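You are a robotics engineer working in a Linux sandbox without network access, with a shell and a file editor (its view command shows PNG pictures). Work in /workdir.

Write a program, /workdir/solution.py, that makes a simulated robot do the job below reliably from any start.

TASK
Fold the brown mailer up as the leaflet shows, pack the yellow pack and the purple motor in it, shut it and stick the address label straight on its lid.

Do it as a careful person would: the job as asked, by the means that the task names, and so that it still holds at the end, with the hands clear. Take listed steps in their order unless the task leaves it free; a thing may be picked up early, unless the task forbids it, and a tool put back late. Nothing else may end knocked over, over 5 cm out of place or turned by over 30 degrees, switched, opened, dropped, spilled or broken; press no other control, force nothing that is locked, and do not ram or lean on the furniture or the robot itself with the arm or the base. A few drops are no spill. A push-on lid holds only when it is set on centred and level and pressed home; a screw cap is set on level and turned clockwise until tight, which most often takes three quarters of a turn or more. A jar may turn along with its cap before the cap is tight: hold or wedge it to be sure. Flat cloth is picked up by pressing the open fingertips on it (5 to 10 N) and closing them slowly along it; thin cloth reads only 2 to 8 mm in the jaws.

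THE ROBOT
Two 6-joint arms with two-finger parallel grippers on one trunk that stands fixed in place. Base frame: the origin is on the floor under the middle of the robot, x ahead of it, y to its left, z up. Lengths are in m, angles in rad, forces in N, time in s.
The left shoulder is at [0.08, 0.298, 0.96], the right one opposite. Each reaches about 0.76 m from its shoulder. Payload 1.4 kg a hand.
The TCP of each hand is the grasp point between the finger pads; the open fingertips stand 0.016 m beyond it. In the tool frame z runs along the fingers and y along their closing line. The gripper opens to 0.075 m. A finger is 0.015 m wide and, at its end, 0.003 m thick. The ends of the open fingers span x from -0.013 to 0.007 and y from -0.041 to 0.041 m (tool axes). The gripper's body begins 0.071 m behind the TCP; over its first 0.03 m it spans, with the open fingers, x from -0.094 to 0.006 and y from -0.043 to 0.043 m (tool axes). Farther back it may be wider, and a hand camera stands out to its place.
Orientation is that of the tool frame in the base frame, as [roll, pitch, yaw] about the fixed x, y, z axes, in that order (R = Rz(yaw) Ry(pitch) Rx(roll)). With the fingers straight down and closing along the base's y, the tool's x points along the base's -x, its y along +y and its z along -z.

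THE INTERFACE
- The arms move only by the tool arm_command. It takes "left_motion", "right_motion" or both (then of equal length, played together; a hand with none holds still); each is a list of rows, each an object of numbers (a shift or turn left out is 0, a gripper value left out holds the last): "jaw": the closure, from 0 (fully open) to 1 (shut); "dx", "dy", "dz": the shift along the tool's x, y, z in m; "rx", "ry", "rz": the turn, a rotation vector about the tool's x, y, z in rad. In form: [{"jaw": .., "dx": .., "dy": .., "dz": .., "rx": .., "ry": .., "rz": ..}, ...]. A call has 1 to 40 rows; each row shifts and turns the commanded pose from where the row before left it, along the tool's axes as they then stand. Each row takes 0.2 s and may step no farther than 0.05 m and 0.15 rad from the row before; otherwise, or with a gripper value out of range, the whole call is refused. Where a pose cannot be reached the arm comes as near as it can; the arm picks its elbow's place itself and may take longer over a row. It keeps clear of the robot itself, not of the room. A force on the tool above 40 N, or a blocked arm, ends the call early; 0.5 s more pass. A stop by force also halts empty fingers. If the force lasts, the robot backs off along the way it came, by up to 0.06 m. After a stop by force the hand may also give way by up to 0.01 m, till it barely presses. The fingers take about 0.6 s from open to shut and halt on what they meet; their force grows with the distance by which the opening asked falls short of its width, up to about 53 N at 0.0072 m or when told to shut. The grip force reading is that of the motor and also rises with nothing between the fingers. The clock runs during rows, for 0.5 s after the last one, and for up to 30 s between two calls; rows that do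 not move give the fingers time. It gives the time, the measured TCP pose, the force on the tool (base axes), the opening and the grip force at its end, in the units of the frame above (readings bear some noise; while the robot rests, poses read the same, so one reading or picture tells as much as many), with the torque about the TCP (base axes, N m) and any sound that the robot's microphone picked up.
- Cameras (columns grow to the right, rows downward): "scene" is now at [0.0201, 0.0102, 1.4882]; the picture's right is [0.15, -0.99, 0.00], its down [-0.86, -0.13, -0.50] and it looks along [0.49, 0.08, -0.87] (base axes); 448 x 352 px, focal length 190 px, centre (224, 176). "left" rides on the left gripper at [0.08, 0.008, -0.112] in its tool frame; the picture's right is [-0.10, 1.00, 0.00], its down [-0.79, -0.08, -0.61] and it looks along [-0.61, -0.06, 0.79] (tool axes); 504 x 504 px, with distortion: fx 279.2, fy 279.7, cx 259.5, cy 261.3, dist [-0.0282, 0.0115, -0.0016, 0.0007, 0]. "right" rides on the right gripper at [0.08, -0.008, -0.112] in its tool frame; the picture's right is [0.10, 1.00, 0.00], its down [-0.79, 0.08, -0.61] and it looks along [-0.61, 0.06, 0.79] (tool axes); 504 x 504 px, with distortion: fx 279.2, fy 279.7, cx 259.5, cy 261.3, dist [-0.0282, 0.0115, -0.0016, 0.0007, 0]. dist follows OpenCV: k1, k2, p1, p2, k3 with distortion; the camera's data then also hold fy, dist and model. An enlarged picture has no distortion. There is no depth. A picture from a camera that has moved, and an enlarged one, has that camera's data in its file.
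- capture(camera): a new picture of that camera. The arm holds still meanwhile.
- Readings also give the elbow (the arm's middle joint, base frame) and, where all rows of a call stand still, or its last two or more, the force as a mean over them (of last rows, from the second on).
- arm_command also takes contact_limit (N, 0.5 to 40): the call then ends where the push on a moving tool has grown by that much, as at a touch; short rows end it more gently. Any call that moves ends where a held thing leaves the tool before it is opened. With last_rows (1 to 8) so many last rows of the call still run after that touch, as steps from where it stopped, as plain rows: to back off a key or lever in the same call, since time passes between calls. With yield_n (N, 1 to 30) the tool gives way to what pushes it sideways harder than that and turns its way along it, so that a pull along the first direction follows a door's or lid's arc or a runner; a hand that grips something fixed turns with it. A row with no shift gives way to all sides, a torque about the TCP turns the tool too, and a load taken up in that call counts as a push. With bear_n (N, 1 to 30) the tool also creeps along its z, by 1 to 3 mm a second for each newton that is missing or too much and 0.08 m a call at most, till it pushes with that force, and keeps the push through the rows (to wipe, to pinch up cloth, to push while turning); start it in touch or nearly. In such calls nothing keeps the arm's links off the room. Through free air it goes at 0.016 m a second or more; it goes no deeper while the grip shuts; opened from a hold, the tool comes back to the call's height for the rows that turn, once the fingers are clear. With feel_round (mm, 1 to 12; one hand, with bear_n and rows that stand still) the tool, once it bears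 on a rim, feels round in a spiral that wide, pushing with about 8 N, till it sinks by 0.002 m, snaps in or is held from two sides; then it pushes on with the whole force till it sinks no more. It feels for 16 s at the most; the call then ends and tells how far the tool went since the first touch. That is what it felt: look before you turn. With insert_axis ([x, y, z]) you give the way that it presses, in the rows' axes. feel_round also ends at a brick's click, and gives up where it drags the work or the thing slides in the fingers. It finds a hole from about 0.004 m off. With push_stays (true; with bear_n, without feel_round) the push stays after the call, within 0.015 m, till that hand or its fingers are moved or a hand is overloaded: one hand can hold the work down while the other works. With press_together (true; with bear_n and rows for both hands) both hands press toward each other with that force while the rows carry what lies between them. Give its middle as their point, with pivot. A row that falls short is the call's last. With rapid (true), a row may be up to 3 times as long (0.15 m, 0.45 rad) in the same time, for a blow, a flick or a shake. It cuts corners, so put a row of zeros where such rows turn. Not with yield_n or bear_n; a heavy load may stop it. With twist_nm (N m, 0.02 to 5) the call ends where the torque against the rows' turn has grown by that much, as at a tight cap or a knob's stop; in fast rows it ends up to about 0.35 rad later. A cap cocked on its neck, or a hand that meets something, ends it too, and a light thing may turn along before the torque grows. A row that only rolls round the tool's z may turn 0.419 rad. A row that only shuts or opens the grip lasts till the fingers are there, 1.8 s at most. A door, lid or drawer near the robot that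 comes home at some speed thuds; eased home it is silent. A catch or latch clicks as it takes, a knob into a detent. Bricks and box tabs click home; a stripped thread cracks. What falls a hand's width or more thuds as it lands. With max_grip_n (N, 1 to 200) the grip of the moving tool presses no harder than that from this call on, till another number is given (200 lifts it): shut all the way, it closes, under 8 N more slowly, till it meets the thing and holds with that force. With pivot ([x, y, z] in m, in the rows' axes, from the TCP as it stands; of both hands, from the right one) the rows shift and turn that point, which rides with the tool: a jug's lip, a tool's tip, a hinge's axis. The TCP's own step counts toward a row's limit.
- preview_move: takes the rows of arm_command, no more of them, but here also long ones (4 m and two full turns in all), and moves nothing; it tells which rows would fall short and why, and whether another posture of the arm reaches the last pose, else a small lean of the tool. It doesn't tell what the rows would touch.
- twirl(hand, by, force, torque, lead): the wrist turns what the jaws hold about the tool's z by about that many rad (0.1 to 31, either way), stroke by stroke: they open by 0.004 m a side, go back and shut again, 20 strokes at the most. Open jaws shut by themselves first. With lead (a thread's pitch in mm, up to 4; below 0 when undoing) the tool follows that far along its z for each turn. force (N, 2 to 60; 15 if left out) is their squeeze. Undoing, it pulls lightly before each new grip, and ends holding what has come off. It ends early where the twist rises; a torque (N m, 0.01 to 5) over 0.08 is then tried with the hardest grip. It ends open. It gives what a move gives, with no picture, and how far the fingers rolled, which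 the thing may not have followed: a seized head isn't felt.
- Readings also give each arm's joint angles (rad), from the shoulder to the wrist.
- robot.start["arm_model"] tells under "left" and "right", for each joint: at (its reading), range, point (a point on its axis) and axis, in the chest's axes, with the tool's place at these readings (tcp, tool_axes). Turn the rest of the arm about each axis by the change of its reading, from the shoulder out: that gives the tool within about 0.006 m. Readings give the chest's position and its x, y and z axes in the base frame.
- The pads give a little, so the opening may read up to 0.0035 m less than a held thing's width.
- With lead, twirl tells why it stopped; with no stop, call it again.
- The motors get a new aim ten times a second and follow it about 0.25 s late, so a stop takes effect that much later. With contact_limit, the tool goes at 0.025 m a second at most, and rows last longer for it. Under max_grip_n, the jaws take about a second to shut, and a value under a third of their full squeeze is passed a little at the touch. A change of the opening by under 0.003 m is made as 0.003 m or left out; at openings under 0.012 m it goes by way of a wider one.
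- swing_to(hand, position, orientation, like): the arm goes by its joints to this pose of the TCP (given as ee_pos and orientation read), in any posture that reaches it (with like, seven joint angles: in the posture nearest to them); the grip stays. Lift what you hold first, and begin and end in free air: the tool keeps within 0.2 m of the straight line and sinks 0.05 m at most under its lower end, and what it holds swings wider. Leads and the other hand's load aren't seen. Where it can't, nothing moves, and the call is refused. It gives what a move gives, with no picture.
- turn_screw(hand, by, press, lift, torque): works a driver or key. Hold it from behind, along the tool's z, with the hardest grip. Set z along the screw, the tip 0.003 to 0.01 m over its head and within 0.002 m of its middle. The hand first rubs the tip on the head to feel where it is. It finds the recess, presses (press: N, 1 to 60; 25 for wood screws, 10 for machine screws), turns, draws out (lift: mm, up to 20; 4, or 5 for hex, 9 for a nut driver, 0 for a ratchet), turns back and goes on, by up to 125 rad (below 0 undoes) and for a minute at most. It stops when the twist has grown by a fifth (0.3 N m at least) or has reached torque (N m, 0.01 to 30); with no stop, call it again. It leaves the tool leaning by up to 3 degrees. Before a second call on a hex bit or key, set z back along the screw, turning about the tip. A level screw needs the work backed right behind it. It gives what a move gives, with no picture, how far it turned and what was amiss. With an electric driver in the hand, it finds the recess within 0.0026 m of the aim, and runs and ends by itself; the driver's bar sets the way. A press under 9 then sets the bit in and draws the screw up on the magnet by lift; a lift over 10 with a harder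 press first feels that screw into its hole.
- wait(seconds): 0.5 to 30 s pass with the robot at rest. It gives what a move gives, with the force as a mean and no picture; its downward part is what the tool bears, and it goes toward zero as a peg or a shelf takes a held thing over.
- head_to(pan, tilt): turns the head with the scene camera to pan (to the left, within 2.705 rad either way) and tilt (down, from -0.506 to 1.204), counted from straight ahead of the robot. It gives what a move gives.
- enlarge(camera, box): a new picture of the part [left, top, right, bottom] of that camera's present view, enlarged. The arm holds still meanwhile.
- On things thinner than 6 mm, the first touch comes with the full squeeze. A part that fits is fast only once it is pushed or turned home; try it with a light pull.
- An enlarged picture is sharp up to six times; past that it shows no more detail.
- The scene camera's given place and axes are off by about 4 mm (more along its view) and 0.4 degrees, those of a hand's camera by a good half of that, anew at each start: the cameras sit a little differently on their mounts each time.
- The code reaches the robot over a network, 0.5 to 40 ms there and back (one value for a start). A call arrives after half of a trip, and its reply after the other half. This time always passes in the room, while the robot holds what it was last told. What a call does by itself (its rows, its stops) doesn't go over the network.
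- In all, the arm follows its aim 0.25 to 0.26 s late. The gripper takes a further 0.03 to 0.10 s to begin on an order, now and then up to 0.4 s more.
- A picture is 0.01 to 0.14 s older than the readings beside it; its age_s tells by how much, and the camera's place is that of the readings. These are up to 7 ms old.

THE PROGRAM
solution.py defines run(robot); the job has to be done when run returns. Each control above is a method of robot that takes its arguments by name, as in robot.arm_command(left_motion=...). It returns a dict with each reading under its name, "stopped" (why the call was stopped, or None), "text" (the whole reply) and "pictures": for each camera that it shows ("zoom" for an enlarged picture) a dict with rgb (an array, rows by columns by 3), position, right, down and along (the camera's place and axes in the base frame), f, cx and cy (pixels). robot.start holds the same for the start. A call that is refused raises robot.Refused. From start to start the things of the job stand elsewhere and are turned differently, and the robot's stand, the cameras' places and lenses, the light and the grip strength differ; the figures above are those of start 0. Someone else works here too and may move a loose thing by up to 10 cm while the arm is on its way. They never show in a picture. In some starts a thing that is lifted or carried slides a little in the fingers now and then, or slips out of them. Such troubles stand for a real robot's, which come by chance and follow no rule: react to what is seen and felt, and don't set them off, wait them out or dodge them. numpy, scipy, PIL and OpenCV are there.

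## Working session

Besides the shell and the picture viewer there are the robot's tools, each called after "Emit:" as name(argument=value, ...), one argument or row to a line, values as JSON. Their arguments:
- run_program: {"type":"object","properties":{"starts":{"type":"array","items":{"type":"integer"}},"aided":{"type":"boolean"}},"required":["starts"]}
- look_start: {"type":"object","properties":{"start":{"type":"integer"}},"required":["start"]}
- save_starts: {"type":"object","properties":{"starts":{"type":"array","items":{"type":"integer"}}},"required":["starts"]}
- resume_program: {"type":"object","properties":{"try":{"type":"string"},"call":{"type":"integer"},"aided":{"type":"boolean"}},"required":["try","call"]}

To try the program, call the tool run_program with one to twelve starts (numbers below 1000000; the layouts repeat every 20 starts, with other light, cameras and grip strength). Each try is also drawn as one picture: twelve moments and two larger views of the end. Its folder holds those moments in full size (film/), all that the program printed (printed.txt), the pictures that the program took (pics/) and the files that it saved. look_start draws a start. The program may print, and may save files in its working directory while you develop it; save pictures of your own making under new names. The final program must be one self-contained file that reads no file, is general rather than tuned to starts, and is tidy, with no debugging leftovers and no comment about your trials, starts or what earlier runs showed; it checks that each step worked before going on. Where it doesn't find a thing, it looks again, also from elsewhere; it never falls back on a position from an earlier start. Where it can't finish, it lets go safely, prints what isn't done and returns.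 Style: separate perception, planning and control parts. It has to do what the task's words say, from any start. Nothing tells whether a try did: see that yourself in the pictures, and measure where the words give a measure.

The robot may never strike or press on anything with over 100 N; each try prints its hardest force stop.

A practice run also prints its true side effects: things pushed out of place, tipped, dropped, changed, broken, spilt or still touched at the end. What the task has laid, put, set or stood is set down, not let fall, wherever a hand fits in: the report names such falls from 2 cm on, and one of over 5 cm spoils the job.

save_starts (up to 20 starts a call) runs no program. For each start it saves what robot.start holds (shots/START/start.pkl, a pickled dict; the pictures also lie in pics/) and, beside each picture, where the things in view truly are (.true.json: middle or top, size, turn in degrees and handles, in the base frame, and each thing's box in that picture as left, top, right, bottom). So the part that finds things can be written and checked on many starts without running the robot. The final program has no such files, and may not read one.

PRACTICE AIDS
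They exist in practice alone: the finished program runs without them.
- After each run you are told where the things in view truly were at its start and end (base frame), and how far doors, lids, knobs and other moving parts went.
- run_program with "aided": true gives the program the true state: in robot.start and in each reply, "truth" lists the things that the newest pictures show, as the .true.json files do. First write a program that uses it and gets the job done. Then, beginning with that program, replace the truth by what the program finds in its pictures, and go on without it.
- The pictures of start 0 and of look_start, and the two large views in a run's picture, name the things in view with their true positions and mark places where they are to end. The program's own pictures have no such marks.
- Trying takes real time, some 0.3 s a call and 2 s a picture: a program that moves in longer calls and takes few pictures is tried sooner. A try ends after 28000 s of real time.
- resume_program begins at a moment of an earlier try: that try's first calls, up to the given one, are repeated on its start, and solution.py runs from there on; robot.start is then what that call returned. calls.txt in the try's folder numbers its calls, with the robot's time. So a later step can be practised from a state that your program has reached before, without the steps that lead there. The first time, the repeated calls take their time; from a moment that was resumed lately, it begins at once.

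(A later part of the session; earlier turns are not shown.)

```bash
cd /workdir && cat src/f_plan.py src/h_ctrl.py
```

```text
# ======================================================================================
# Planning: hand poses for a piece of work, and routes between them
# ======================================================================================
class Way:
    """A place for a point of the tool, the tool's axes, the jaws' opening and the push, in the base frame."""

    def __init__(self, T, opening=0.0, point=TIP, force=(0, 0, 0)):
        self.T, self.opening, self.point, self.force = T, opening, np.asarray(point, float), np.asarray(force, float)
        self.room = PLENTY

    def pushing(self, force):
        return Way(self.T, self.opening, self.point, force)

    def opened(self, opening):
        return Way(self.T, opening, self.point, self.force)

    def moved(self, shift):
        return Way(shifted(self.T, shift), self.opening, self.point)

    def backed(self, distance):
        return self.moved(-distance * self.T[..., :3, 2])


def way(frame, place, R, opening=0.0, point=TIP, force=(0, 0, 0)):
    """A Way that is given in another frame."""
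    return Way(frame @ pose(np.asarray(place) - turned(R, point), R), opening, point, turned(frame[..., :3, :3], force))


@dataclass
class Stage:
    """One moment of a piece of work: the scene then, the hands' ways and what their fingers touch."""
    scene: Scene
    ways: dict
    touched: dict
    anchored: bool = False     # the ways do not go by the mailer's place
    step: float = 0.02         # length of the rows that lead here
    free: bool = False         # the hands come here by any free route ...
    load: tuple = None         # ... maybe with a block in the jaws
    pause: float = None        # seconds of rest
    settle: bool = False       # the working hand makes good what it lags
    check: object = None       # raises Trouble unless all is well
    grip: float = None         # the greatest squeeze from here on
    weighed: bool = True


class Script:
    """The stages of a piece of work for a working and a holding hand; what is not given anew stays as it is."""

    def __init__(self, hand, scene, touched=(), held=(), anchored=False):
        self.hand, self.scene, self.anchored, self.ways, self.stages = hand, scene, anchored, {}, []
        self.touched = {hand: touched, other_than(hand): held}

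    def add(self, work=None, hold=None, scene=None, **manner):
        given = {self.hand: work, other_than(self.hand): hold}
        self.ways = {**self.ways, **{hand: w for hand, w in given.items() if w}}
        self.scene = scene or self.scene
        self.stages.append(Stage(self.scene, self.ways, self.touched, self.anchored, **manner))

    def via(self, *given, **manner):
        """A stage that lies so near to others that its room need not be looked at."""
        self.add(*given, weighed=False, **manner)

    def or_else(self, **angles):
        """The last stage has to leave room at these angles, too."""
        self.stages.append(Stage(self.scene.but(**angles), self.ways, self.touched, step=None))


def leeway(arms, stages, cost, limit, moves=None):
    """For each candidate: the least room (m) that the arms have in these stages, and its cost with that of the
    tight places added. Candidates whose cost passes the limit are given up.

    With `moves`, the mailer is first taken along these displacements, and the work is done at the last one."""
    count, joints, stages = len(cost), {}, [stage for stage in stages if stage.weighed]
    least, cost = np.full(count, PLENTY), cost.copy()

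    def weigh(room, which=slice(None), weight=1):
        least[which] = np.minimum(least[which], room)
        cost[which] += weight * np.maximum(WANTED_ROOM - room, 0) ** 3 / WANTED_ROOM ** 2

    if moves:
        before, *between, after = (stages[0].scene.room_to_move(moved) for moved in moves)
        weigh(np.minimum(after, np.min(between, 0) + 0.008 - np.minimum(before, 0.004)), weight=4)
    for stage in stages:
        for hand, w in stage.ways.items():
            if w not in joints:
                arm, moved = arms[hand], moves[-1] if moves and not stage.anchored else np.eye(4)
                q = np.broadcast_to(arm.joints_for(moved @ w.T, 2), (count, 6))
                joints[w] = [q, q + arm.lead(q, turned(moved[..., :3, :3], w.force), w.point) if w.force.any() else q]
                slack = np.minimum(arm.slack(np.array(joints[w])).min(0), arm.slack(arm.solve(inv(arm.foot) @ moved @ w.T)))
                weigh(np.minimum(w.room, 0.004 + 0.08 * slack))
    cost[np.argsort(cost)[300:]] += 1
    limit = min(limit, 1.0)
    for stage in stages:
        alive = np.flatnonzero(cost <= limit)
        if not len(alive):
            break
        limbs = {hand: [Limb(arms[hand], q[alive], w.opening, truly) for q, truly in zip(joints[w], (True, False))]
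                 for hand, w in stage.ways.items()}
        for hand, (true, aimed) in limbs.items():
            room = stage.scene.room(true, stage.touched[hand], moved=moves[-1][alive] if moves else None)
            weigh(np.minimum(room, aimed.room_to_trunk()), alive)
        if len(limbs) == 2:
            weigh(np.min([a.room_to_limb(b) for a, b in zip(limbs["left"], limbs["right"])], 0), alive)
    return least, np.where(cost <= limit, cost, cost + 1)


def breed(judge, ranges, seed=0, hint=None, rounds=16, count=160, kept=16):
    """Values in these ranges of which the judge thinks best, with the room and the cost that it gives them."""
    rng = np.random.default_rng(seed)
    low, high = np.array(list(ranges.values()), float).T
    values = rng.uniform(low, high, (1200, len(low)))
    if hint:
        known = [name in hint for name in ranges]
        values[:1 if all(known) else 300, known] = [hint[name] for name in ranges if name in hint]
    best = np.zeros((0, len(low) + 2))
    for turn in range(rounds):
        least, cost = judge(dict(zip(ranges, values.T)), best[-1, -1] if turn else np.inf)
        best = np.vstack([best, np.c_[values, least, cost]])
        best = best[np.argsort(best[:, -1])[:kept]]
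        a, b, c = best[rng.integers(kept, size=(3, count)), :-2]
        step = rng.normal(size=a.shape) * (high - low) * 10 ** rng.uniform(-1.7, -0.5, (count, 1))
        values = a + (b - c) * rng.uniform(-0.4, 0.6, (count, 1)).clip(0) + step * (rng.uniform(size=a.shape) < 0.35)
        values = np.clip(values, low, high)
    return dict(zip(ranges, best[0])), best[0, -2], best[0, -1]


HANDY_PLACE = pose([0.42, 0, 0], rot(-Z * np.pi / 2))
RELOCATIONS = dict(shift_x=(-0.12, 0.12), shift_y=(-0.16, 0.16), swing=(-60, 60))


def handy_place(scene, from_feeder):
    """The place where both arms reach the mailer best, as far as the feeder allows."""
    return shifted(HANDY_PLACE, vec(0, max(scene.blocks["feeder"][0][1, 3] + from_feeder, 0.02), scene.floor))


def awkwardness(box, place=HANDY_PLACE):
    """A cost that grows as the mailer stands farther from a place."""
    return 0.02 * np.linalg.norm((box - place)[..., :2, 3], axis=-1) + 0.003 * np.abs(yaw_of(inv(place) @ box))


def relocation(box, share, shift_x, shift_y, swing):
    return pose(share * vec(shift_x, shift_y, 0)) @ turn_about(box[:3, 3], vec(0, 0, rad(share * swing)))


class Plan:
    """The best values for a hand's script, with the mailer where it is or where it had better be."""

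    def __init__(self, arms, scene, script_of, hand, ranges, dislike, seed, hint, elsewhere=False):
        def parted(values):
            return {name: values[name] for name in ranges}, {name: values.get(name, 0.0) for name in RELOCATIONS}

        def judge(values, limit):
            own, place = parted(values)
            cost = 0 * next(iter(own.values())) + (dislike(**own) if dislike else 0)
            moves = [relocation(scene.box, share, **place) for share in np.linspace(0, 1, 7)]
            return leeway(arms, script_of(hand, **own).stages, cost + awkwardness(moves[-1] @ scene.box), limit, elsewhere and moves)

        values, self.room, self.cost = breed(judge, {**ranges, **RELOCATIONS} if elsewhere else ranges, seed, hint, 26 if elsewhere else 16)
        self.hand, (self.values, place) = hand, parted(values)
        self.move = relocation(scene.box, 1, **place)


JOINT_REACH = np.array([0.45, 0.45, 0.4, 0.3, 0.22, 0.15])     # m of hand travel per rad, roughly


def joint_line(a, b, step=0.025):
    return np.linspace(a, b, int(np.linalg.norm((b - a) * JOINT_REACH) / step) + 2)


def route(arm, scene, start, goal, opening, other, load=None):
    """Joint angles that lead from start to goal clear of the scene and the other limb, or None."""
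    def room(q):
        limb = Limb(arm, q, opening, load=load)
        least = np.minimum(scene.room(limb, tips_may_touch=False), limb.room_to_limb(other))
        return np.minimum(least, limb.points[..., 2].min(-1) - scene.floor)

    ends, berth = room(np.array([start, goal])), WANTED_ROOM

    def free(q, spare=0.0):
        wanted = berth
        for end, there in zip((start, goal), ends):
            wanted = np.minimum(wanted, there - 0.002 + 0.12 * np.linalg.norm((q - end) * JOINT_REACH, axis=1))
        return room(q) >= wanted + spare

    def joined(a, b):
        return free(joint_line(a, b)).all()

    if joined(start, goal):
        return [goal]
    rng, nodes, known = np.random.default_rng(0), np.array([start, goal]), {}
    for spread, berth in ((0.04, 0.02), (0.07, 0.02), (0.11, 0.02), (0.16, 0.016), (0.03, 0.012), (0.07, 0.008), (0.2, 0.004)):
        known = known if berth == WANTED_ROOM else {edge: True for edge in known if known[edge]}
        vias = start + rng.uniform(-0.2, 1.2, (400, 1)).clip(0, 1) * (goal - start)
        T = arm.chain(vias)[0]
        back, up = rng.uniform(-1, 2, (2, 400, 1)).clip(0) * spread
        vias = arm.solve(shifted(T, up * Z - back * T[:, :3, 2])) + rng.normal(size=(400, 6)) * rng.uniform(size=(400, 1)) * spread / JOINT_REACH
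        vias = vias[arm.slack(vias) > 0.05]
        nodes = np.vstack([nodes, vias[free(vias, 0.006)] if len(vias) else vias])
        length = cdist(nodes * JOINT_REACH, nodes * JOINT_REACH)
        graph = np.where(length <= np.sort(length, 1)[:, [min(12, len(nodes) - 1)]], length, 0)
        for _ in range(40):
            for edge in [edge for edge, fine in known.items() if not fine]:
                graph[edge] = graph[edge[::-1]] = 0
            before, path = dijkstra(graph, False, 1, True)[1], [0]
            while path[-1] not in (1, -9999):
                path.append(before[path[-1]])
            if path[-1] != 1:
                break
            edges = list(zip(path, path[1:]))
            known.update({edge: joined(*nodes[list(edge)]) for edge in edges if edge not in known})
            if all(known[edge] for edge in edges):
                kept = [0]
                while kept[-1] < len(path) - 1:
                    kept.append(next(k for k in range(len(path) - 1, 0, -1)
                                     if k == kept[-1] + 1 or joined(nodes[path[kept[-1]]], nodes[path[k]])))
                return [nodes[path[k]] for k in kept[1:]]
    return None


def viewpoints(arm, scene, other, view, camera, count=8):
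    """Joint angles, as unlike each other as can be, from which a hand's camera (at this pose on the tool) sees the blank."""
    rng, middle = np.random.default_rng(0), apply(scene.box, BACK_CREASE)
    home = np.degrees(np.arctan2(*(arm.base - middle)[1::-1]))
    T = pose(middle + rng.uniform((-0.2, -0.2, 0.08), (0.12, 0.2, 0.17), (5000, 3)),
             aim(*rng.uniform((0, 0, home - 130), (360, 60, home + 130), (5000, 3)).T))
    T = T[arm.slack(arm.solve(T)) > 0.2]
    pixels = view.pixels(apply(view.T @ inv(T @ camera) @ scene.box, EDGE_POINT[EDGE_CUT]))
    seen = (view.shows(pixels, 25) & (sample(np.float32(view.hidden), pixels) < 0.5)).mean(1)
    q = arm.solve(T[np.argsort(-seen)[:max((seen > 0.55).sum(), 60)]])
    limb = Limb(arm, q, 0)
    q = q[np.minimum(scene.room(limb, tips_may_touch=False), limb.room_to_limb(other) - 0.02) > 0.029]
    chosen = [0]
    for _ in range(count - 1):
        chosen.append(np.argmax(cdist(q, q[chosen]).min(1)))
    for k in range(1, count):
        chosen[k:] = sorted(chosen[k:], key=lambda later: np.linalg.norm(q[later] - q[chosen[k - 1]]))
    return q[chosen]


# ======================================================================================
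# Control: moving the hands
# ======================================================================================
class Hands:
    """Turns ways into the robot's rows, allowing for the arms' errors and softness."""

    def __init__(self, robot, arms):
        self.robot, self.arms, self.reading = robot, arms, robot.start
        self.commanded, self.way, self.bias, self.sounds, self.unsure = {}, {}, {}, [], set()
        for hand in HANDS:
            self.way[hand], self.bias[hand] = Way(self.pose(hand), self.opening(hand)), np.zeros(3)
            self.take_as_it_stands(hand)

    def call(self, control, **arguments):
        try:
            reply = getattr(self.robot, control)(**arguments)
        except self.robot.Refused as refusal:
            raise Trouble(str(refusal)) from refusal
        if "left_ee_pos" in reply:
            self.reading = reply
        return reply

    def joints(self, hand):
        return np.array(self.reading[hand + "_joint angles"])[JOINTS]

    def opening(self, hand):
        return float(self.reading[hand + "_opening"])

    def holds_something(self, hand):
        return self.opening(hand) > self.way[hand].opening + 0.012

    def pose(self, hand):
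        arm, q, w = self.arms[hand], self.joints(hand), self.way.get(hand)
        return arm.true_pose(q - JOINT_FLEX * arm.torques(q, w.force, w.point) if w else q)

    def limb(self, hand):
        return Limb(self.arms[hand], self.joints(hand)[None], self.opening(hand))

    def miss(self, hand):
        """From where the tool's working point should be to where it is."""
        w = self.way[hand]
        return apply(self.pose(hand), w.point) - apply(w.T, w.point)

    def pose_as_read(self, hand):
        return pose(self.reading[hand + "_ee_pos"], Rotation.from_euler("xyz", self.reading[hand + "_orientation"]).as_matrix())

    def take_as_it_stands(self, hand):
        self.commanded[hand] = self.pose_as_read(hand)
        self.unsure.add(hand)

    def _row(self, hand, poses, q, opening):
        """The row that leads from the last of these poses toward joint angles; adds the pose that it leads to."""
        step = twist_of(inv(poses[-1]) @ self.arms[hand].chain(q)[0])
        step *= min(1, 0.049 / (np.linalg.norm(step[:3]) + 1e-9), 0.148 / (np.linalg.norm(step[3:]) + 1e-9))
        poses.append(poses[-1] @ twist(step))
        return dict(zip(("dx", "dy", "dz", "rx", "ry", "rz"), step.tolist()),
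                    jaw=float(np.clip(1 - opening / FULL_OPENING, 0, 1)))

    def _play(self, aims, carrying=False, **options):
        """Plays each hand's aims, which are joint angles and an opening. The robot also ends a call where a row falls
        a little short, or where card slides between the fingers as a lost load would; then the rest is played on."""
        count, done, stop = max(map(len, aims.values())), 0, None
        for _ in range(count // 40 + 6):
            poses = {hand: [self.commanded[hand]] for hand in aims}
            reply = self.call("arm_command", **options, **{
                hand + "_motion": [self._row(hand, poses[hand], *own[min(k, len(own) - 1)]) for k in range(done, min(done + 40, count))]
                for hand, own in aims.items()})
            self.sounds += re.findall(r"click|thud", reply["text"])
            short = re.findall(r"(left|right) hand out of reach.*?row (\d+).*?short by ([\d.]+) m and ([\d.]+) rad", reply["text"])
            played = min([int(row) for _, row, _, _ in short], default=min(40, count - done))
            self.commanded.update({hand: own[played] for hand, own in poses.items()})
            if reply["stopped"]:
                stop = reply["stopped"]
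                for hand in HANDS:
                    self.take_as_it_stands(hand)
                if carrying or "left the tool" not in stop:
                    break
                played, count = max(int(re.search(r"row (\d+)", reply["text"])[1]) - 1, 0), count + 1
            elif short:
                stop = "a pose is out of reach"
                if not all([self._fell_short(hand, *poses[hand][played - 1:played + 1], float(shift), float(turn)) for hand, _, shift, turn in short]):
                    break
            done += played
            if done >= count:
                return
        self.way.update({hand: Way(self.pose(hand), self.way[hand].opening) for hand in aims})
        raise Trouble(stop)

    def _fell_short(self, hand, before, aimed, shift, turn):
        """Reckons where a row that fell short by so much has left the command; tells whether that is near enough."""
        arm, q, w = self.arms[hand], self.joints(hand), self.way[hand]
        lag = twist_of(inv(aimed) @ arm.chain(q + arm.lead(q, w.force, w.point))[0])
        self.commanded[hand] = aimed @ twist(np.r_[shift * unit(lag[:3]), turn * unit(lag[3:])])
        self.unsure.add(hand)
        return shift < 0.012 and turn < 0.1

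    def make_sure(self, hand):
        """In free air: gives the robot the commanded pose outright, after a stop has left it known only roughly."""
        if hand in self.unsure:
            T = self.commanded[hand]
            self.call("swing_to", hand=hand, position=T[:3, 3].tolist(), like=list(self.reading[hand + "_joint angles"]),
                      orientation=Rotation.from_matrix(T[:3, :3]).as_euler("xyz").tolist())
            self.unsure.remove(hand)

    def follow(self, legs, **options):
        """Takes the hands through legs, each a way for every hand that moves and the length of a row."""
        last = dict(self.way)
        aims = {hand: [] for hand in HANDS if last[hand].force.any() or any(hand in ways for ways, _ in legs)}
        for ways, step in legs:
            count = max(self._rows_needed(last[hand], w, step) for hand, w in ways.items())
            for hand in aims:
                arm, a, b = self.arms[hand], last[hand], ways.get(hand, last[hand])
                for share in np.arange(1, count + 1) / count:
                    q = arm.joints_for(shifted(blend(a.T, b.T, share, b.point), self.bias[hand]))
                    q = q + (1 - share) * arm.lead(q, a.force, a.point) + share * arm.lead(q, b.force, b.point)
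                    if arm.slack(q) < -0.05:
                        raise Trouble(f"the {hand} hand cannot reach")
                    aims[hand].append((q, a.opening + share * (b.opening - a.opening)))
                last[hand] = b
        self.way = last
        self._play(aims, **options)

    def go(self, hand, *ways, step=0.02, **options):
        self.follow([({hand: w}, step) for w in ways], **options)

    def wait(self, seconds):
        self.call("wait", seconds=seconds)

    @staticmethod
    def _rows_needed(a, b, step):
        return int(np.ceil(max(0.5, np.linalg.norm(apply(a.T, b.point) - apply(b.T, b.point)) / step,
                               np.linalg.norm(a.T[:3, 3] - b.T[:3, 3]) / 0.035, np.linalg.norm(a.force - b.force) / 3,
                               np.linalg.norm(rotvec(a.T[:3, :3].T @ b.T[:3, :3])) / 0.12,
                               abs(a.opening - b.opening) / 0.02) - 1e-6))

    def settle(self, hand, within=0.001):
        """In free air: aims past the way by what the joints' friction leaves."""
        for _ in range(3):
            miss = self.miss(hand)
            if np.linalg.norm(miss) < within or np.linalg.norm(self.bias[hand]) > 0.008:
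                return
            self.bias[hand] = self.bias[hand] - np.clip(miss, -0.004, 0.004)
            self.go(hand, self.way[hand])

    def touch_down(self, hand):
        """While the fingers press on something level: takes its height to be as they feel it."""
        self.bias[hand] = np.clip(self.miss(hand)[2], -0.008, 0.004) * Z

    def _joint_path(self, hand, goal, scene, other, load):
        """Joint angles, a row apart, that take a hand to a way through free air."""
        arm = self.arms[hand]
        q, there = arm.solve(self.commanded[hand]), arm.joints_for(goal.T)
        vias = route(arm, scene, q, there, goal.opening, other, load) if arm.slack(there) > -0.04 else None
        if vias is None:
            return None
        path = []
        for via in vias:
            T = arm.chain(np.linspace(q, via, 100))[0]
            steps = inv(T[:-1]) @ T[1:]
            rows = np.r_[0, np.cumsum(np.maximum(np.linalg.norm(steps[:, :3, 3], axis=1) / 0.047,
                                                 Rotation.from_matrix(steps[:, :3, :3]).magnitude() / 0.143))]
            shares = np.interp(np.linspace(0, rows[-1], int(rows[-1]) + 2), rows, np.linspace(0, 1, 100))[1:]
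            path += [q + share * (via - q) for share in shares]
            q = via
        return np.array(path + [there])

    def travel(self, goals, scene, load=None):
        """Takes hands to their ways through free air: together where they keep apart, else one by one."""
        for order in (list(goals), list(goals)[::-1]):
            limbs, paths = {hand: self.limb(hand) for hand in HANDS}, {}
            for hand in order:
                paths[hand] = self._joint_path(hand, goals[hand], scene, limbs[other_than(hand)], load)
                if paths[hand] is None:
                    break
                limbs[hand] = Limb(self.arms[hand], paths[hand][-1:], goals[hand].opening)
            else:
                break
        else:
            raise NoRoom("no free route for the " + " and ".join(goals) + " hand")
        delay = 0
        while len(order) == 2 and delay < len(paths[order[0]]):
            time = np.arange(max(len(paths[order[0]]), len(paths[order[1]]) + delay))
            a, b = (Limb(self.arms[hand], paths[hand][np.clip(time - late, 0, len(paths[hand]) - 1)], FULL_OPENING)
                    for hand, late in zip(order, (0, delay)))
            room = a.room_to_limb(b)
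            if room.min() >= min(0.03, room[0] - 0.002, room[-1] - 0.002):
                break
            delay += 3
        aims = {hand: [(self.arms[hand].solve(self.commanded[hand]), self.way[hand].opening)] * late
                + [(q, goals[hand].opening) for q in paths[hand]] for hand, late in zip(order, (0, delay))}
        for hand in goals:
            self.way[hand], self.bias[hand] = goals[hand], np.zeros(3)
        self._play(aims, carrying=load is not None)


# ======================================================================================
# Control: taking pictures
# ======================================================================================
class Eyes:
    """Takes pictures and gives them the true poses of their cameras."""

    def __init__(self, hands):
        self.hands, self.mount, self.board = hands, np.eye(4), None
        self.whole = View(hands.robot.start["pictures"]["scene"])

    def turn_head(self, pan, tilt):
        self.hands.call("head_to", pan=pan, tilt=tilt)
        self.whole = View(self.hands.call("capture", camera="scene")["pictures"]["scene"])

    def zoom(self, P, margin):
        """An enlarged picture from the head that shows these points with a margin (m) round them."""
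        size, pixels = self.whole.size, self.whole.pixels(np.vstack([P + margin * (X + Y), P - margin * (X + Y)]))
        half = np.clip((np.ptp(pixels, axis=0) / size).max(), 1 / 8, 1) * size / 2
        middle = np.clip((pixels.min(0) + pixels.max(0)) / 2, half, size - half)
        box = np.r_[middle - half, middle + half].round().astype(int).tolist()
        view = View(self.hands.call("enlarge", camera="scene", box=box)["pictures"]["zoom"])
        view.T = view.T @ self.mount
        return self._masked(view)

    def from_hand(self, hand):
        """A picture from a hand's camera, and that camera's pose on the tool as it is given."""
        view = View(self.hands.call("capture", camera=hand)["pictures"][hand])
        camera = inv(self.hands.pose_as_read(hand)) @ view.T
        view.T = self.hands.pose(hand) @ self.hands.arms[hand].mount @ camera
        return self._masked(view), camera

    def _masked(self, view):
        """The table has the colour of card, so only what shows against the board counts; nor do the hands."""
        parts = [apply(self.hands.pose(hand), part) for hand in HANDS for part in hand_parts(self.hands.opening(hand))]
        ahead = [view.pixels(P) for P in parts if apply(inv(view.T), P)[:, 2].min() > 0.02]
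        view.hidden = cv2.dilate(paint(view.card.shape, ahead), np.ones((9, 9))) > 0
        view.card *= ~view.hidden
        if self.board is not None:
            rim = np.linspace(self.board, np.roll(self.board, 1, 0), 30).reshape(-1, 3)
            view.card *= paint(view.card.shape, [view.pixels(rim)])
            view.bench = paint(view.card.shape, [view.pixels(rim + 0.1 * np.sign(rim - rim.mean(0)) * (0.4, 1, 0) + 0.02 * Z)]) > 0
        return view
```

```bash
cd /workdir && cat src/g_moves.py src/c_box.py; cat ov.sh st.sh; ./ov.sh 079 21 23 25 26 27 28 29 30 31 33 37 39 | cut -c1-700
```

```text
# ======================================================================================
# Planning: the ways of the fingertips, in the frame of the mailer
# ======================================================================================
TIP_HALF_WIDTH = 0.007
SET_SHARE = 0.56           # of the angle at which a crease is held for some seconds, it keeps this share
SHUT_FINGERS = np.array([p for s in np.arange(0, 0.081, 0.005) for p in finger_corners(0, s)]) - TIP
LID_AND_WINGS = both_halves([(0.126, 0.11), (0.126, 0.28)])
FRONT_AND_EARS = both_halves([(0.127, -0.1165), (0.127, -0.05)])
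BLANK_BARS = both_halves([(0.218, -0.046), (0.218, 0.046)]), both_halves([(0.066, -0.1165), (0.066, 0.27)])
PUSHED_EDGES = np.array([[(side * u, v, 0), (side * out_u, out_v, 0)] for side in (-1, 1) for u, v, out_u, out_v in (
    (0.07, -0.1165, 0, -1), (0.1272, -0.085, 1, 0), (0.195, -0.047, 0, -1), (0.195, 0.047, 0, 1), (0.128, 0.176, 1, 0), (0.067, 0.245, 1, 0))])

# Of each item: where it is gripped, its widths there, the quarter turns between grips, the squeeze, points that the
# fingers keep off, the turn after which it looks the same, where it is set down in the mailer (u, v, yaw), the play in
# that yaw, and the span of u in which it may end.
ITEMS = {"pack": dict(grip=(0, 0, 0.004), widths=np.array([0.04, 0.056]), every=1, squeeze=9, spared=[(0, 0, -0.1)],
                        alike=180, seat=(0.02, 0.004, 90), turns=(0, 0), span=(0.026, 0.044)),
         "motor": dict(grip=(0.019, 0, -0.007), widths=np.array([0.026, 0.026]), every=2, squeeze=30, alike=0,
                        spared=[(0.006, y, z) for y in (-0.014, 0.014) for z in (-0.01, 0.002)] + [(-0.026, 0, 0.018)],
                        seat=(-0.023, 0.004, -90), turns=(-180, 180), span=(-0.031, -0.008))}
LABEL_SEAT = pose([0.008, 0.001, 0.0665])


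def tip_reach(R, direction, opening=0.0):
    """How far the fingertips stand out from their middle in a direction."""
    return TIP_HALF_WIDTH * np.abs(dot(R[..., 0], direction)) + (opening / 2 + FINGER_END) * np.abs(dot(R[..., 1], direction))


def pad(R, opening, direction):
    """The end of the pad that faces in this direction."""
    return vec(0, -np.sign(dot(R[..., 1], direction)) * opening / 2, TIP[2])


def straddling(box, u, v, heading, tilt, opening=0.06):
    """Both fingertips set on the flat card, apart, so that it can neither slide nor turn."""
    R = aim(heading, tilt, heading + 180)
    return way(box, vec(u, v, CARD / 2 + tip_reach(R, Z)), R, opening)


def scooping(scene, u, R, opening, squeeze, lift, depth):
    """A pad, with the axes R (base frame), against the front wall's free edge, which friction carries round the back crease."""
    edge = apply(scene.panel("front"), vec(u, -0.1165, 0))
    along = unit(apply(scene.panel("front"), -0.1165 * Y) - apply(scene.box, BACK_CREASE))
    return way(np.eye(4), edge - CARD / 3 * Z, R, opening, pad(R, opening, np.cross(Z, scene.box[:3, 0])) - depth * Z,
               lift * np.cross(along, scene.box[:3, 0]) - squeeze * along)


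def sweeping(frame, outline, u, v, R, push=0.0, parts=()):
    """Shut fingers with the axes R (base frame) against the outer face of a panel that lies at this frame.

    Of the parts of the panel, they should touch the first and stay off the others."""
    R = frame[:3, :3].T @ R
    P = vec(u, v, 0)[..., None, :] + SHUT_FINGERS @ np.swapaxes(R, -1, -2)
    reach = [(P[..., 2] - np.maximum(beyond(part, P), 0)).max(-1) for part in (outline, *parts)]
    w = way(frame, vec(u, v, -reach[0] - CARD / 2), R, force=vec(0, 0, push))
    w.room = 0.009 + 1.5 * (reach[1] - np.max(reach[2:], 0)) if parts else PLENTY
    return w


def sparing_wing(w, scene, tag):
    """A way that lifts the lid by a wing. It has no room where the wing's crease would give before the back wall's,
    unless the fingers lie so flat under the wing that it cannot slip off them."""
    T = inv(scene.panel("lid")) @ w.T
    P = apply(T, SHUT_FINGERS + TIP)
    first = np.argmax(P[..., 2] - 3 * np.maximum(beyond(OUTLINES["wing" + tag], P), 0), -1)
    touch = np.take_along_axis(P, first[..., None, None], -2)[..., 0, :]
    levers, flank = (abs(touch[..., 0]) - OUTLINES["lid"][0, 0]) / (touch[..., 1] - BACK_CREASE[1]), np.abs(touch - apply(T, TIP))
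    w.room = np.maximum(0.16 * (0.42 - levers), 0.06 * (1 - np.arctan2(flank[..., 2], flank[..., 0])))
    return w


def rectangle(u0, u1, v0, v1):
    return np.array([(u0, v0), (u1, v0), (u1, v1), (u0, v1)])


def with_one_finger(shut, opening, direction):
    """The way of shut fingers, made by the one of the open fingers that lies toward this direction."""
    point = pad(shut.T[..., :3, :3], opening, -direction)
    return Way(shut.T @ pose(TIP - point), opening, point, shut.force)


def pinching(frame, place, heading, flip, opening=0.0):
    """The jaws round a panel that lies at this frame, the fingers pointing along `heading` in its plane."""
    z = vec(cos(heading), sin(heading), 0)
    y = (np.sign(flip) + 0 * heading)[..., None] * Z
    return way(frame, place, np.stack([np.cross(y, z), y, z], -1), opening)


def leaning(across, lean):
    """Tool axes with the jaws closing along u: the tips swung toward +u by `across`, and toward +v by `lean`."""
    return rot(vec(0, -rad(across), 0)) @ aim(90, lean, -90)


def between(first, last, share):
    return [a + share * (b - a) for a, b in zip(first, last)]


# ======================================================================================
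# The mailer: its panels, in the frame of its base (x to the right, y to the lid, z up)
# ======================================================================================
CARD = 0.003
BACK_CREASE = np.array([0, 0.0515, 0])
HINGES = {"base": None, "front": ("base", (0, -0.0515, 0), -X), "back": ("base", (0, 0.0515, 0), X),
          "lid": ("back", (0, 0.1165, 0), X), "tuck": ("lid", (0, 0.216, 0), X)}


def both_halves(half):
    return np.array(half + [(-u, v) for u, v in half[::-1]])


OUTLINES = {"base": both_halves([(0.083, -0.0515), (0.083, 0.0515)]),
            "front": both_halves([(0.080, -0.1165), (0.080, -0.0515)]),
            "back": both_halves([(0.080, 0.0515), (0.080, 0.1165)]),
            "lid": both_halves([(0.0724, 0.1165), (0.0724, 0.216)]),
            "tuck": both_halves([(0.068, 0.216), (0.067, 0.255), (0.062, 0.269), (0.050, 0.275)])}
EAR = np.array([(0.080, 0.0545), (0.1272, 0.0545), (0.1272, 0.099), (0.103, 0.1135), (0.080, 0.1135)])
for side, tag in ((-1, "L"), (1, "R")):
    for name, parent, crease, outline in (
            ("front_ear", "front", 0.080, EAR * (1, -1)), ("back_ear", "back", 0.080, EAR),
            ("outer", "base", 0.083, [(0.083, -0.053), (0.148, -0.053), (0.148, 0.053), (0.083, 0.053)]),
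            ("top", "outer" + tag, 0.148, [(0.148, -0.049), (0.155, -0.049), (0.155, 0.049), (0.148, 0.049)]),
            ("inner", "top" + tag, 0.155, [(0.155, -0.049), (0.2182, -0.0455), (0.2182, 0.0455), (0.155, 0.049)]),
            ("wing", "lid", 0.0724, [(0.0724, 0.118), (0.095, 0.124), (0.115, 0.140), (0.128, 0.162), (0.128, 0.19),
                                     (0.0724, 0.209)])):
        HINGES[name + tag] = (parent, (side * crease, 0, 0), -side * Y)
        OUTLINES[name + tag] = np.array(outline) * (side, 1)


def fold(name, angle):
    _, point, axis = HINGES[name]
    return turn_about(np.array(point), np.multiply.outer(rad(angle), axis))


def panel_pose(name, angles):
    """Carries points of the flat blank to where they lie on this panel at these fold angles (degrees)."""
    if name == "base":
        return np.eye(4)
    return panel_pose(HINGES[name][0], angles) @ fold(name, angles[name])


def beyond(outline, P):
    """How far points lie outside a convex outline; inside it, less than zero."""
    edge = np.roll(outline, -1, 0) - outline
    normal = np.c_[edge[:, 1], -edge[:, 0]] / np.linalg.norm(edge, axis=1)[:, None]
    normal *= np.sign(dot(normal, outline - outline.mean(0)))[:, None]
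    return np.max([P[..., 0] * x + P[..., 1] * y - level for (x, y), level in zip(normal, dot(normal, outline))], 0)


def spread_over(outline, gap=0.009):
    """Points along the rim of a panel and over its face."""
    rim = [np.linspace(a, b, int(np.linalg.norm(b - a) / gap) + 1, endpoint=False)
           for a, b in zip(outline, np.roll(outline, -1, 0))]
    grid = np.stack(np.meshgrid(*[np.arange(a, b, 1.6 * gap) for a, b in zip(outline.min(0), outline.max(0))]), -1)
    P = np.vstack(rim + [grid[beyond(outline, grid) < -0.006]])
    return np.c_[P, np.zeros(len(P))]


PANEL_POINTS = {name: spread_over(outline) for name, outline in OUTLINES.items()}
#!/bin/bash
# overview: steps and troubles on one line per start
r=$1; shift
for n in "$@"; do echo -n "== $n: "; awk '/^STEP/{s=$2; for(i=3;$i!="try";i++) s=s $i; gsub(/fold_|crease_|_side|set_|_wall|_label|_lid/,"",s); gsub(/earback/,"be",s); gsub(/earfront/,"fe",s); printf " %s",s; if($(i+1)>0) printf "#%s@%s",$(i+1),$(i+3)} /TROUBLE/{$1=""; if($2=="Postponed" && NF==2) printf "~"; else {$2=""; printf "[%s]",substr($0,3,38)}} /^(DONE|STOP|GAVE|EXC)/{printf " => %s",$0} END{print ""}' runs/${r}_start$n/log.txt; done
#!/bin/bash
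# st.sh RUN PATTERN starts... : the log's steps that match
r=$1; p=$2; shift; shift
for n in "$@"; do echo "== $n"; awk -v p="STEP $p" '/^STEP/{on=($0 ~ "^"p)} on' runs/${r}_start$n/log.txt | sed -E 's/ \| pack .*//; s/([a-z_]+)=(-?[0-9]+\.[0-9]{3})[0-9]+/\1=\2/g; s/^ +/ /; s/, /,/g' | cut -c1-${W:-190}; done
== 21:  begin front back back68 beL~ beL back68#1@145 beL#1@157 beR back68#2@181 beR#1@193 feL feR back87 rollL seatL rollR~ rollR seatL#1@305 seatR rollR#1@323[a pose is out of reach] seatL seatR packpack~ packpack packmotor wingL wingR tuck~ tuck shut stick smooth => DONE ('smooth_label', ()) t=1257 cpu=382
== 23:  begin front back back68 beL~ beL back68#1@145 beL#1@157 beR~ beR back68#2@195 beR#1@207 feL feR back87 rollL seatL rollR~ rollR seatL seatR packpack~ packpack packmotor wingL wingR tuck~ tuck shut stick smooth => DONE ('smooth_label', ()) t=1255 cpu=406
== 25:  begin[the jaws missed the front wall] begin#1@85[the jaws missed the front wall] begin#2@108[the jaws missed the front wall] begin#3@131 => STOP ('begin', ()) t=253 cpu=72
== 26:  begin front back back68 beL~ beL back68#1@145 beL#1@157 beR feL feR back87 rollL~ rollL seatL rollR seatL seatR packpack packmotor wingL wingR tuck~ tuck shut stick smooth => DONE ('smooth_label', ()) t=1128 cpu=372
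== 27:  begin front back back#1@107[the mailer has been moved] back#1@118 back68 beL beR~ beR[stopped in row 4 (right hand): the for] beR#1@190[stopped in row 5 (right hand): the for] beR#2@210 feL feR back87 back87#1@258 back87#2@270 back87#3@282 => STOP ('set_back_wall', (87,)) t=812 cpu=335
== 28:  begin[a pose is out of reach] begin#1@83[a pose is out of reach] begin#2@100 front back back68 beL back68#1@169 beL#1@181 beR~ beR feL feR back87 rollL~ rollL seatL rollR~ rollR seatL#1@345 seatR rollR#1@363~ rollR#1@377 seatL seatR packpack packmotor wingL wingR tuck~ tuck shut stick smooth => DONE ('smooth_label', ()) t=1325 cpu=429
== 29:  begin front back back68 beL~ beL back68#1@145 beL#1@157 beR~ beR feL feR back87 rollL[the jaws missed the front wall] rollL#1@245[the jaws missed the front wall] rollL#2@259~ rollL#2@273 seatL beR#1@306 rollR~ rollR seatL#1@354 seatR rollR#1@372 seatL seatR packpack~ packpack packmotor wingL wingR tuck shut stick smooth => DONE ('smooth_label', ()) t=1402 cpu=490
== 30:  begin[the jaws missed the front wall] begin#1@85 front back~ back back68 beL~ beL beR~ beR beR#1@208 feL feR back87 rollL seatL rollR~ rollR seatL#1@322 seatR packpack~ packpack packmotor wingL wingR wingR#1@424 tuck~ tuck shut stick[the right hand cannot reach] stick#1@492[the feeder is not in sight] stick#2@512[the feeder is not in sight] stick#3@532 => STOP ('stick_label', ()) t=1238 cpu=433
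== 31:  begin front back back68 beL beL#1@131 beR~ beR feL feR back87 rollL~ rollL seatL rollR seatL seatR packpack~ packpack packmotor wingL wingR tuck~ tuck shut~ shut stick smooth => DONE ('smooth_label', ()) t=1124 cpu=357
== 33:  begin front back back68 beL~ beL beR~ beR feL feR back87 rollL~ rollL seatL rollR~ rollR seatL#1@290 seatR~ seatR rollR#1@322~ rollR#1@336 seatL seatR packpack~ packpack packpack#1@413[the pack has been moved] packpack#1@428[the pack has been moved] packpack#1@443[the pack has been moved] packpack#2@458[the pack has been moved] packpack#2@473[the pack has been moved] packmotor wingL wingR tuck shut stick smooth => DONE ('smooth_label', ()) t=1369 cpu=448
== 37:  begin front back[no room to fold the back wall] back#1@99~ back#1@113 back68 beL back68#1@151 beR~ beL#1@177 beR feL feR back87 rollL~ rollL seatL rollR~ rollR seatL#1@325 seatR rollR#1@343 seatL seatR packpack~ packpack packpack#1@417 packmotor wingL wingR wingR#1@487 tuck~ tuck shut~ shut stick[no room to stick the label on] stick#1@554[no room to stick the label on] stick#2@561[no room to stick the label on] stick#3@568 => STOP ('stick_label', ()) t=1363 cpu=503
== 39:  begin front back back68 beL back68#1@131 beL#1@143 beR~ beR feL feR back87 rollL~ rollL seatL rollR~ rollR seatL seatR packpack~ packpack packpack#1@372 packmotor wingL wingR wingR#1@442~ wingR#1@456 tuck~ tuck shut stick[the right hand cannot reach] stick#1@520[the feeder is not in sight] stick#2@540[the feeder is not in sight] stick#3@560 => STOP ('stick_label', ()) t=1315 cpu=433
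```

```bash
cd /workdir; for n in 30 39 37 21 31; do echo == $n; grep -A14 -m1 "STEP shut_lid" runs/079_start$n/log.txt | grep -E "plan|look" | sed -E 's/front=.*lid=/ lid=/' | cut -c1-260;  awk '/^STEP stick/{c++} c==1' runs/079_start$n/log.txt | head -12 | sed -E 's/\| [-0-9]+ .*//; s/front=.*lid=/ lid=/' | cut -c1-220; done
```

```text
== 30
  plan shut the lid right u=2.4e-05 across=-34.4 flip=-0.43 first_lean=-4 room 18 cost 10 3s 
  look p469 499 -1 -127.4  lid=94 tuck=90 feL=95 beL=87 outerL=89 topL=90 innerL=90 wingL=101 feR=87 beR=89 outerR=90 topR=90 innerR=90 wingR=98  | packIN 39 7 -85 (3 -0 0) motorIN -24 5 -89 (2 1 1) feeder 438 -265 -90 (2 2 0)
  plan stick the label on right u=-0.0145 slant=55 skew=40.4 flip=-0.353 last_slant=28.7 hold_heading=54.9 hold_tilt=17 room 3 cost 50 3s 
STEP stick_label try 0 call 470 t=1189
  close p471 packIN 39 7 -85 (3 -0 0) motorIN -24 5 -89 (2 1 1) feeder 439 -265 -90 (2 2 0)
  plan stick the label on right u=-0.0145 slant=55 skew=40.4 flip=-0.353 last_slant=28.7 hold_heading=54.9 hold_tilt=17 room 3 cost 50 3s 
     1 c474 r o30 e[2, 0, 0] F[1, 0, 2] l o45 e[-1, 0, 0] F[0, 0, 0] 
  confirm 0.00 p475
     2 c479 r o30 e[-2, 0, -2] F[0, 0, -1] l o45 e[-1, 0, 0] F[0, 0, 0] 
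     4 c481 r o2 e[-1, 1, 2] F[-1, 1, 0] l o45 e[-1, 0, 0] F[0, 0, 0] 
   TEXT 482 arm_command ['stopped in row 11 (right hand): the held thing left the tool; the commanded pose is now the measured one']
     6 c483 r o0 e[-1, -2, -1] F[0, 0, -1] l o45 e[-1, 0, 0] F[-1, 0, 0] 
  TROUBLE Trouble the right hand cannot reach
  look p491 499 -1 -127.5  lid=94 tuck=90 feL=95 beL=87 outerL=89 topL=90 innerL=90 wingL=101 feR=87 beR=89 outerR=90 topR=90 innerR=90 wingR=98  | packIN 39 7 -85 (2 0 0) motorIN -24 5 -89 (2 1 1) feeder 439 -265 -90 (1
== 39
  plan shut the lid right u=0.025 across=-35 flip=-0.542 first_lean=5 room 11 cost 14 5s 
  look p501 494 -20 -97.1  lid=94 tuck=90 feL=88 beL=87 outerL=90 topL=90 innerL=90 wingL=96 feR=96 beR=85 outerR=88 topR=90 innerR=90 wingR=96  | packIN 40 8 93 motorIN -21 4 -91 (1 2 0) feeder 434 -392 -90 (-2 1 0)
  plan stick the label on right u=-0.000871 slant=26.5 skew=18.2 flip=0.567 last_slant=22.5 hold_heading=16.9 hold_tilt=47.2 room 5 cost 31 3s 
STEP stick_label try 0 call 502 t=1268
  close p503 packIN 40 8 93 motorIN -21 4 -91 (1 2 0) feeder 434 -392 -90 (-1 2 0)
  plan stick the label on right u=-0.000871 slant=26.5 skew=18.2 flip=0.567 last_slant=22.5 hold_heading=16.9 hold_tilt=47.2 room 5 cost 31 3s 
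     1 c506 r o30 e[0, -2, 1] F[0, 0, 1] l o20 e[0, 0, -1] F[0, 0, 0] 
  confirm 0.07 p507
     2 c510 r o30 e[0, 0, 0] F[1, 0, -1] l o20 e[0, 0, -1] F[0, 0, 0] 
     4 c512 r o0 e[1, 0, 1] F[0, -1, -1] l o20 e[0, 0, -1] F[1, 0, -1] 
     6 c513 r o0 e[1, 0, -2] F[-1, 2, 0] l o20 e[0, 0, -1] F[1, 0, -1] 
  TROUBLE Trouble the right hand cannot reach
  look p519 494 -18 -97.1  lid=94 tuck=90 feL=88 beL=87 outerL=91 topL=90 innerL=90 wingL=96 feR=96 beR=85 outerR=87 topR=89 innerR=89 wingR=96  | packIN 40 8 93 motorIN -21 4 -91 (2 3 0) feeder 434 -392 -90 (149 116 0)
== 37
  plan shut the lid right u=0.025 across=-35 flip=-0.546 first_lean=5 room 8 cost 17 5s 
  plan shut the lid right u=1.98e-05 across=-18 flip=-0.0922 first_lean=-4 room 18 cost 8 8s ELSEWHERE 467 -85 -152.9 f
  plan move the mailer right u=-0.028 skew=32.5 flip=-0.56 room 17 cost 2 4s 
  look p537 466 -83 -152.7 front=87 back=90 tuck=53 feL=90 beL=87 outerL=90 topL=92 innerL=88 wingL=100 feR=92 beR=86 outerR=90 topR=90 innerR=90 wingR=97  | packIN 39 4 -90 (1 -1 -2) motorIN -23 3 -87 (3 1 6) feeder 497 -376 -90 (-0 1 -0)
  plan shut the lid right u=1.25e-05 across=-18.1 flip=-0.477 first_lean=-4 room 18 cost 8 3s 
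STEP stick_label try 0 call 547 t=1340
  close p548 packIN 39 4 -90 (1 -2 -2) motorIN -23 3 -87 (2 0 6) feeder 497 -375 -90 (-1 1 -0)
  plan stick the label on right u=-0.00567 slant=55 skew=26.8 flip=-0.845 last_slant=28.3 hold_heading=58.4 hold_tilt=48 room -6 cost 163 3s 
  TROUBLE NoRoom no room to stick the label on
  look p553 466 -84 -152.8  lid=94 tuck=85 feL=90 beL=87 outerL=89 topL=92 innerL=88 wingL=100 feR=92 beR=86 outerR=90 topR=90 innerR=90 wingR=97  | packIN 39 4 -90 (1 -2 -2) motorIN -23 3 -87 (2 -0 6) feeder 497 -376 -9
== 21
  plan shut the lid left u=-5.25e-09 across=35 flip=0.0649 first_lean=5 room 16 cost 10 6s 
  look p490 516 47 -83.4  lid=90 tuck=90 feL=93 beL=85 outerL=91 topL=90 innerL=90 wingL=99 feR=97 beR=85 outerR=87 topR=90 innerR=90 wingR=89  | packIN 38 15 95 (2 2 0) motorIN -20 -26 -79 (-20 -3 191) feeder 507 -376 -91 (-0 0 -1)
  plan stick the label on right u=4.15e-05 slant=16.5 skew=19.8 flip=0.815 last_slant=28.4 hold_heading=-24.2 hold_tilt=41.7 room 16 cost 13 3s 
STEP stick_label try 0 call 491 t=1176
  close p492 packIN 38 15 95 (2 2 0) motorIN -20 -26 -79 (-20 -3 191) feeder 507 -375 -90 (-0 1 -0)
  plan stick the label on right u=4.15e-05 slant=16.5 skew=19.8 flip=0.815 last_slant=28.4 hold_heading=-24.2 hold_tilt=41.7 room 16 cost 13 3s 
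     1 c495 r o30 e[-1, 1, 1] F[-1, 0, 1] l o20 e[0, -2, 0] F[0, 0, -1] 
  confirm 0.00 p496
     2 c500 r o30 e[0, 1, 0] F[0, -1, 1] l o20 e[0, -2, 0] F[0, 0, 0] 
     4 c502 r o0 e[-2, 1, 0] F[0, 0, 0] l o20 e[0, -2, 0] F[0, 0, -1] 
     6 c503 r o0 e[-2, 2, -4] F[0, 0, 0] l o20 e[0, -2, 0] F[0, 0, 0] 
     8 c507 r o0 e[0, 0, 0] F[0, 0, 0] l o20 e[0, -2, 0] F[0, 0, 0] 
     9 c508 r o0 e[-1, 0, 0] F[1, 0, 0] l o20 e[0, -2, 0] F[0, 0, -1] 
     11 c510 r o0 e[-1, -1, 0] F[1, 0, 0] l o20 e[0, -2, 4] F[-2, 0, 0] 
     12 c511 r o0 e[-1, -1, 0] F[1, 0, 1] l o20 e[-1, 3, -2] F[2, -1, 7] 
== 31
  plan shut the lid right u=0.025 across=-35 flip=-0.546 first_lean=5 room -6 cost 55 5s 
  plan shut the lid right u=5.31e-05 across=-23.9 flip=-0.671 first_lean=2.14 room 17 cost 7 10s ELSEWHERE 439 -32 -92.8 fr
  plan move the mailer right u=-0.0296 skew=28.4 flip=-0.526 room 17 cost 3 4s 
  look p425 439 -33 -93.4 front=87(!89) back=88 tuck=51 feL=92 beL=92 outerL=91 topL=89 innerL=89 wingL=98 feR=96(!89) beR=83 outerR=88 topR=91 innerR=91 wingR=99  | packIN 45 17 -127 (14 -4 -38) motorIN -21 3 94 (5 0 1) feeder 482 -303 -90 (-1 1 -0)
  plan shut the lid right u=2.51e-07 across=-19.7 flip=-0.386 first_lean=5 room 16 cost 7 6s 
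STEP stick_label try 0 call 435 t=1049
  close p436 packIN 45 17 -127 (15 -3 -38) motorIN -21 3 94 (7 1 0) feeder 482 -303 -90 (-1 1 -0)
  plan stick the label on right u=-1.12e-05 slant=43.7 skew=-17.2 flip=-1 last_slant=27.3 hold_heading=-29.7 hold_tilt=36 room 16 cost 17 3s 
     1 c439 r o30 e[-1, 1, 2] F[1, 0, -1] l o45 e[1, 0, 1] F[-1, -1, 0] 
  confirm 0.00 p440
     2 c441 r o30 e[0, 0, 1] F[-1, 1, 0] l o45 e[1, 0, 1] F[-1, 0, 0] 
     4 c443 r o0 e[0, -1, 3] F[0, 0, 0] l o45 e[1, 0, 1] F[0, 0, 0] 
     6 c444 r o0 e[0, 1, -1] F[0, 0, -1] l o45 e[1, 0, 1] F[-2, 0, 0] 
     8 c446 r o0 e[0, 0, 0] F[0, 3, -1] l o45 e[1, 0, 1] F[0, 0, 0] 
     9 c447 r o0 e[2, -1, 0] F[0, 0, -1] l o45 e[1, 0, 1] F[0, -1, -1] 
     11 c449 r o0 e[2, -1, 0] F[1, 1, 0] l o20 e[2, 0, 2] F[0, 0, 1] 
     12 c450 r o0 e[2, -1, 0] F[1, 0, -1] l o20 e[0, 0, -1] F[-3, 2, 8] 
```

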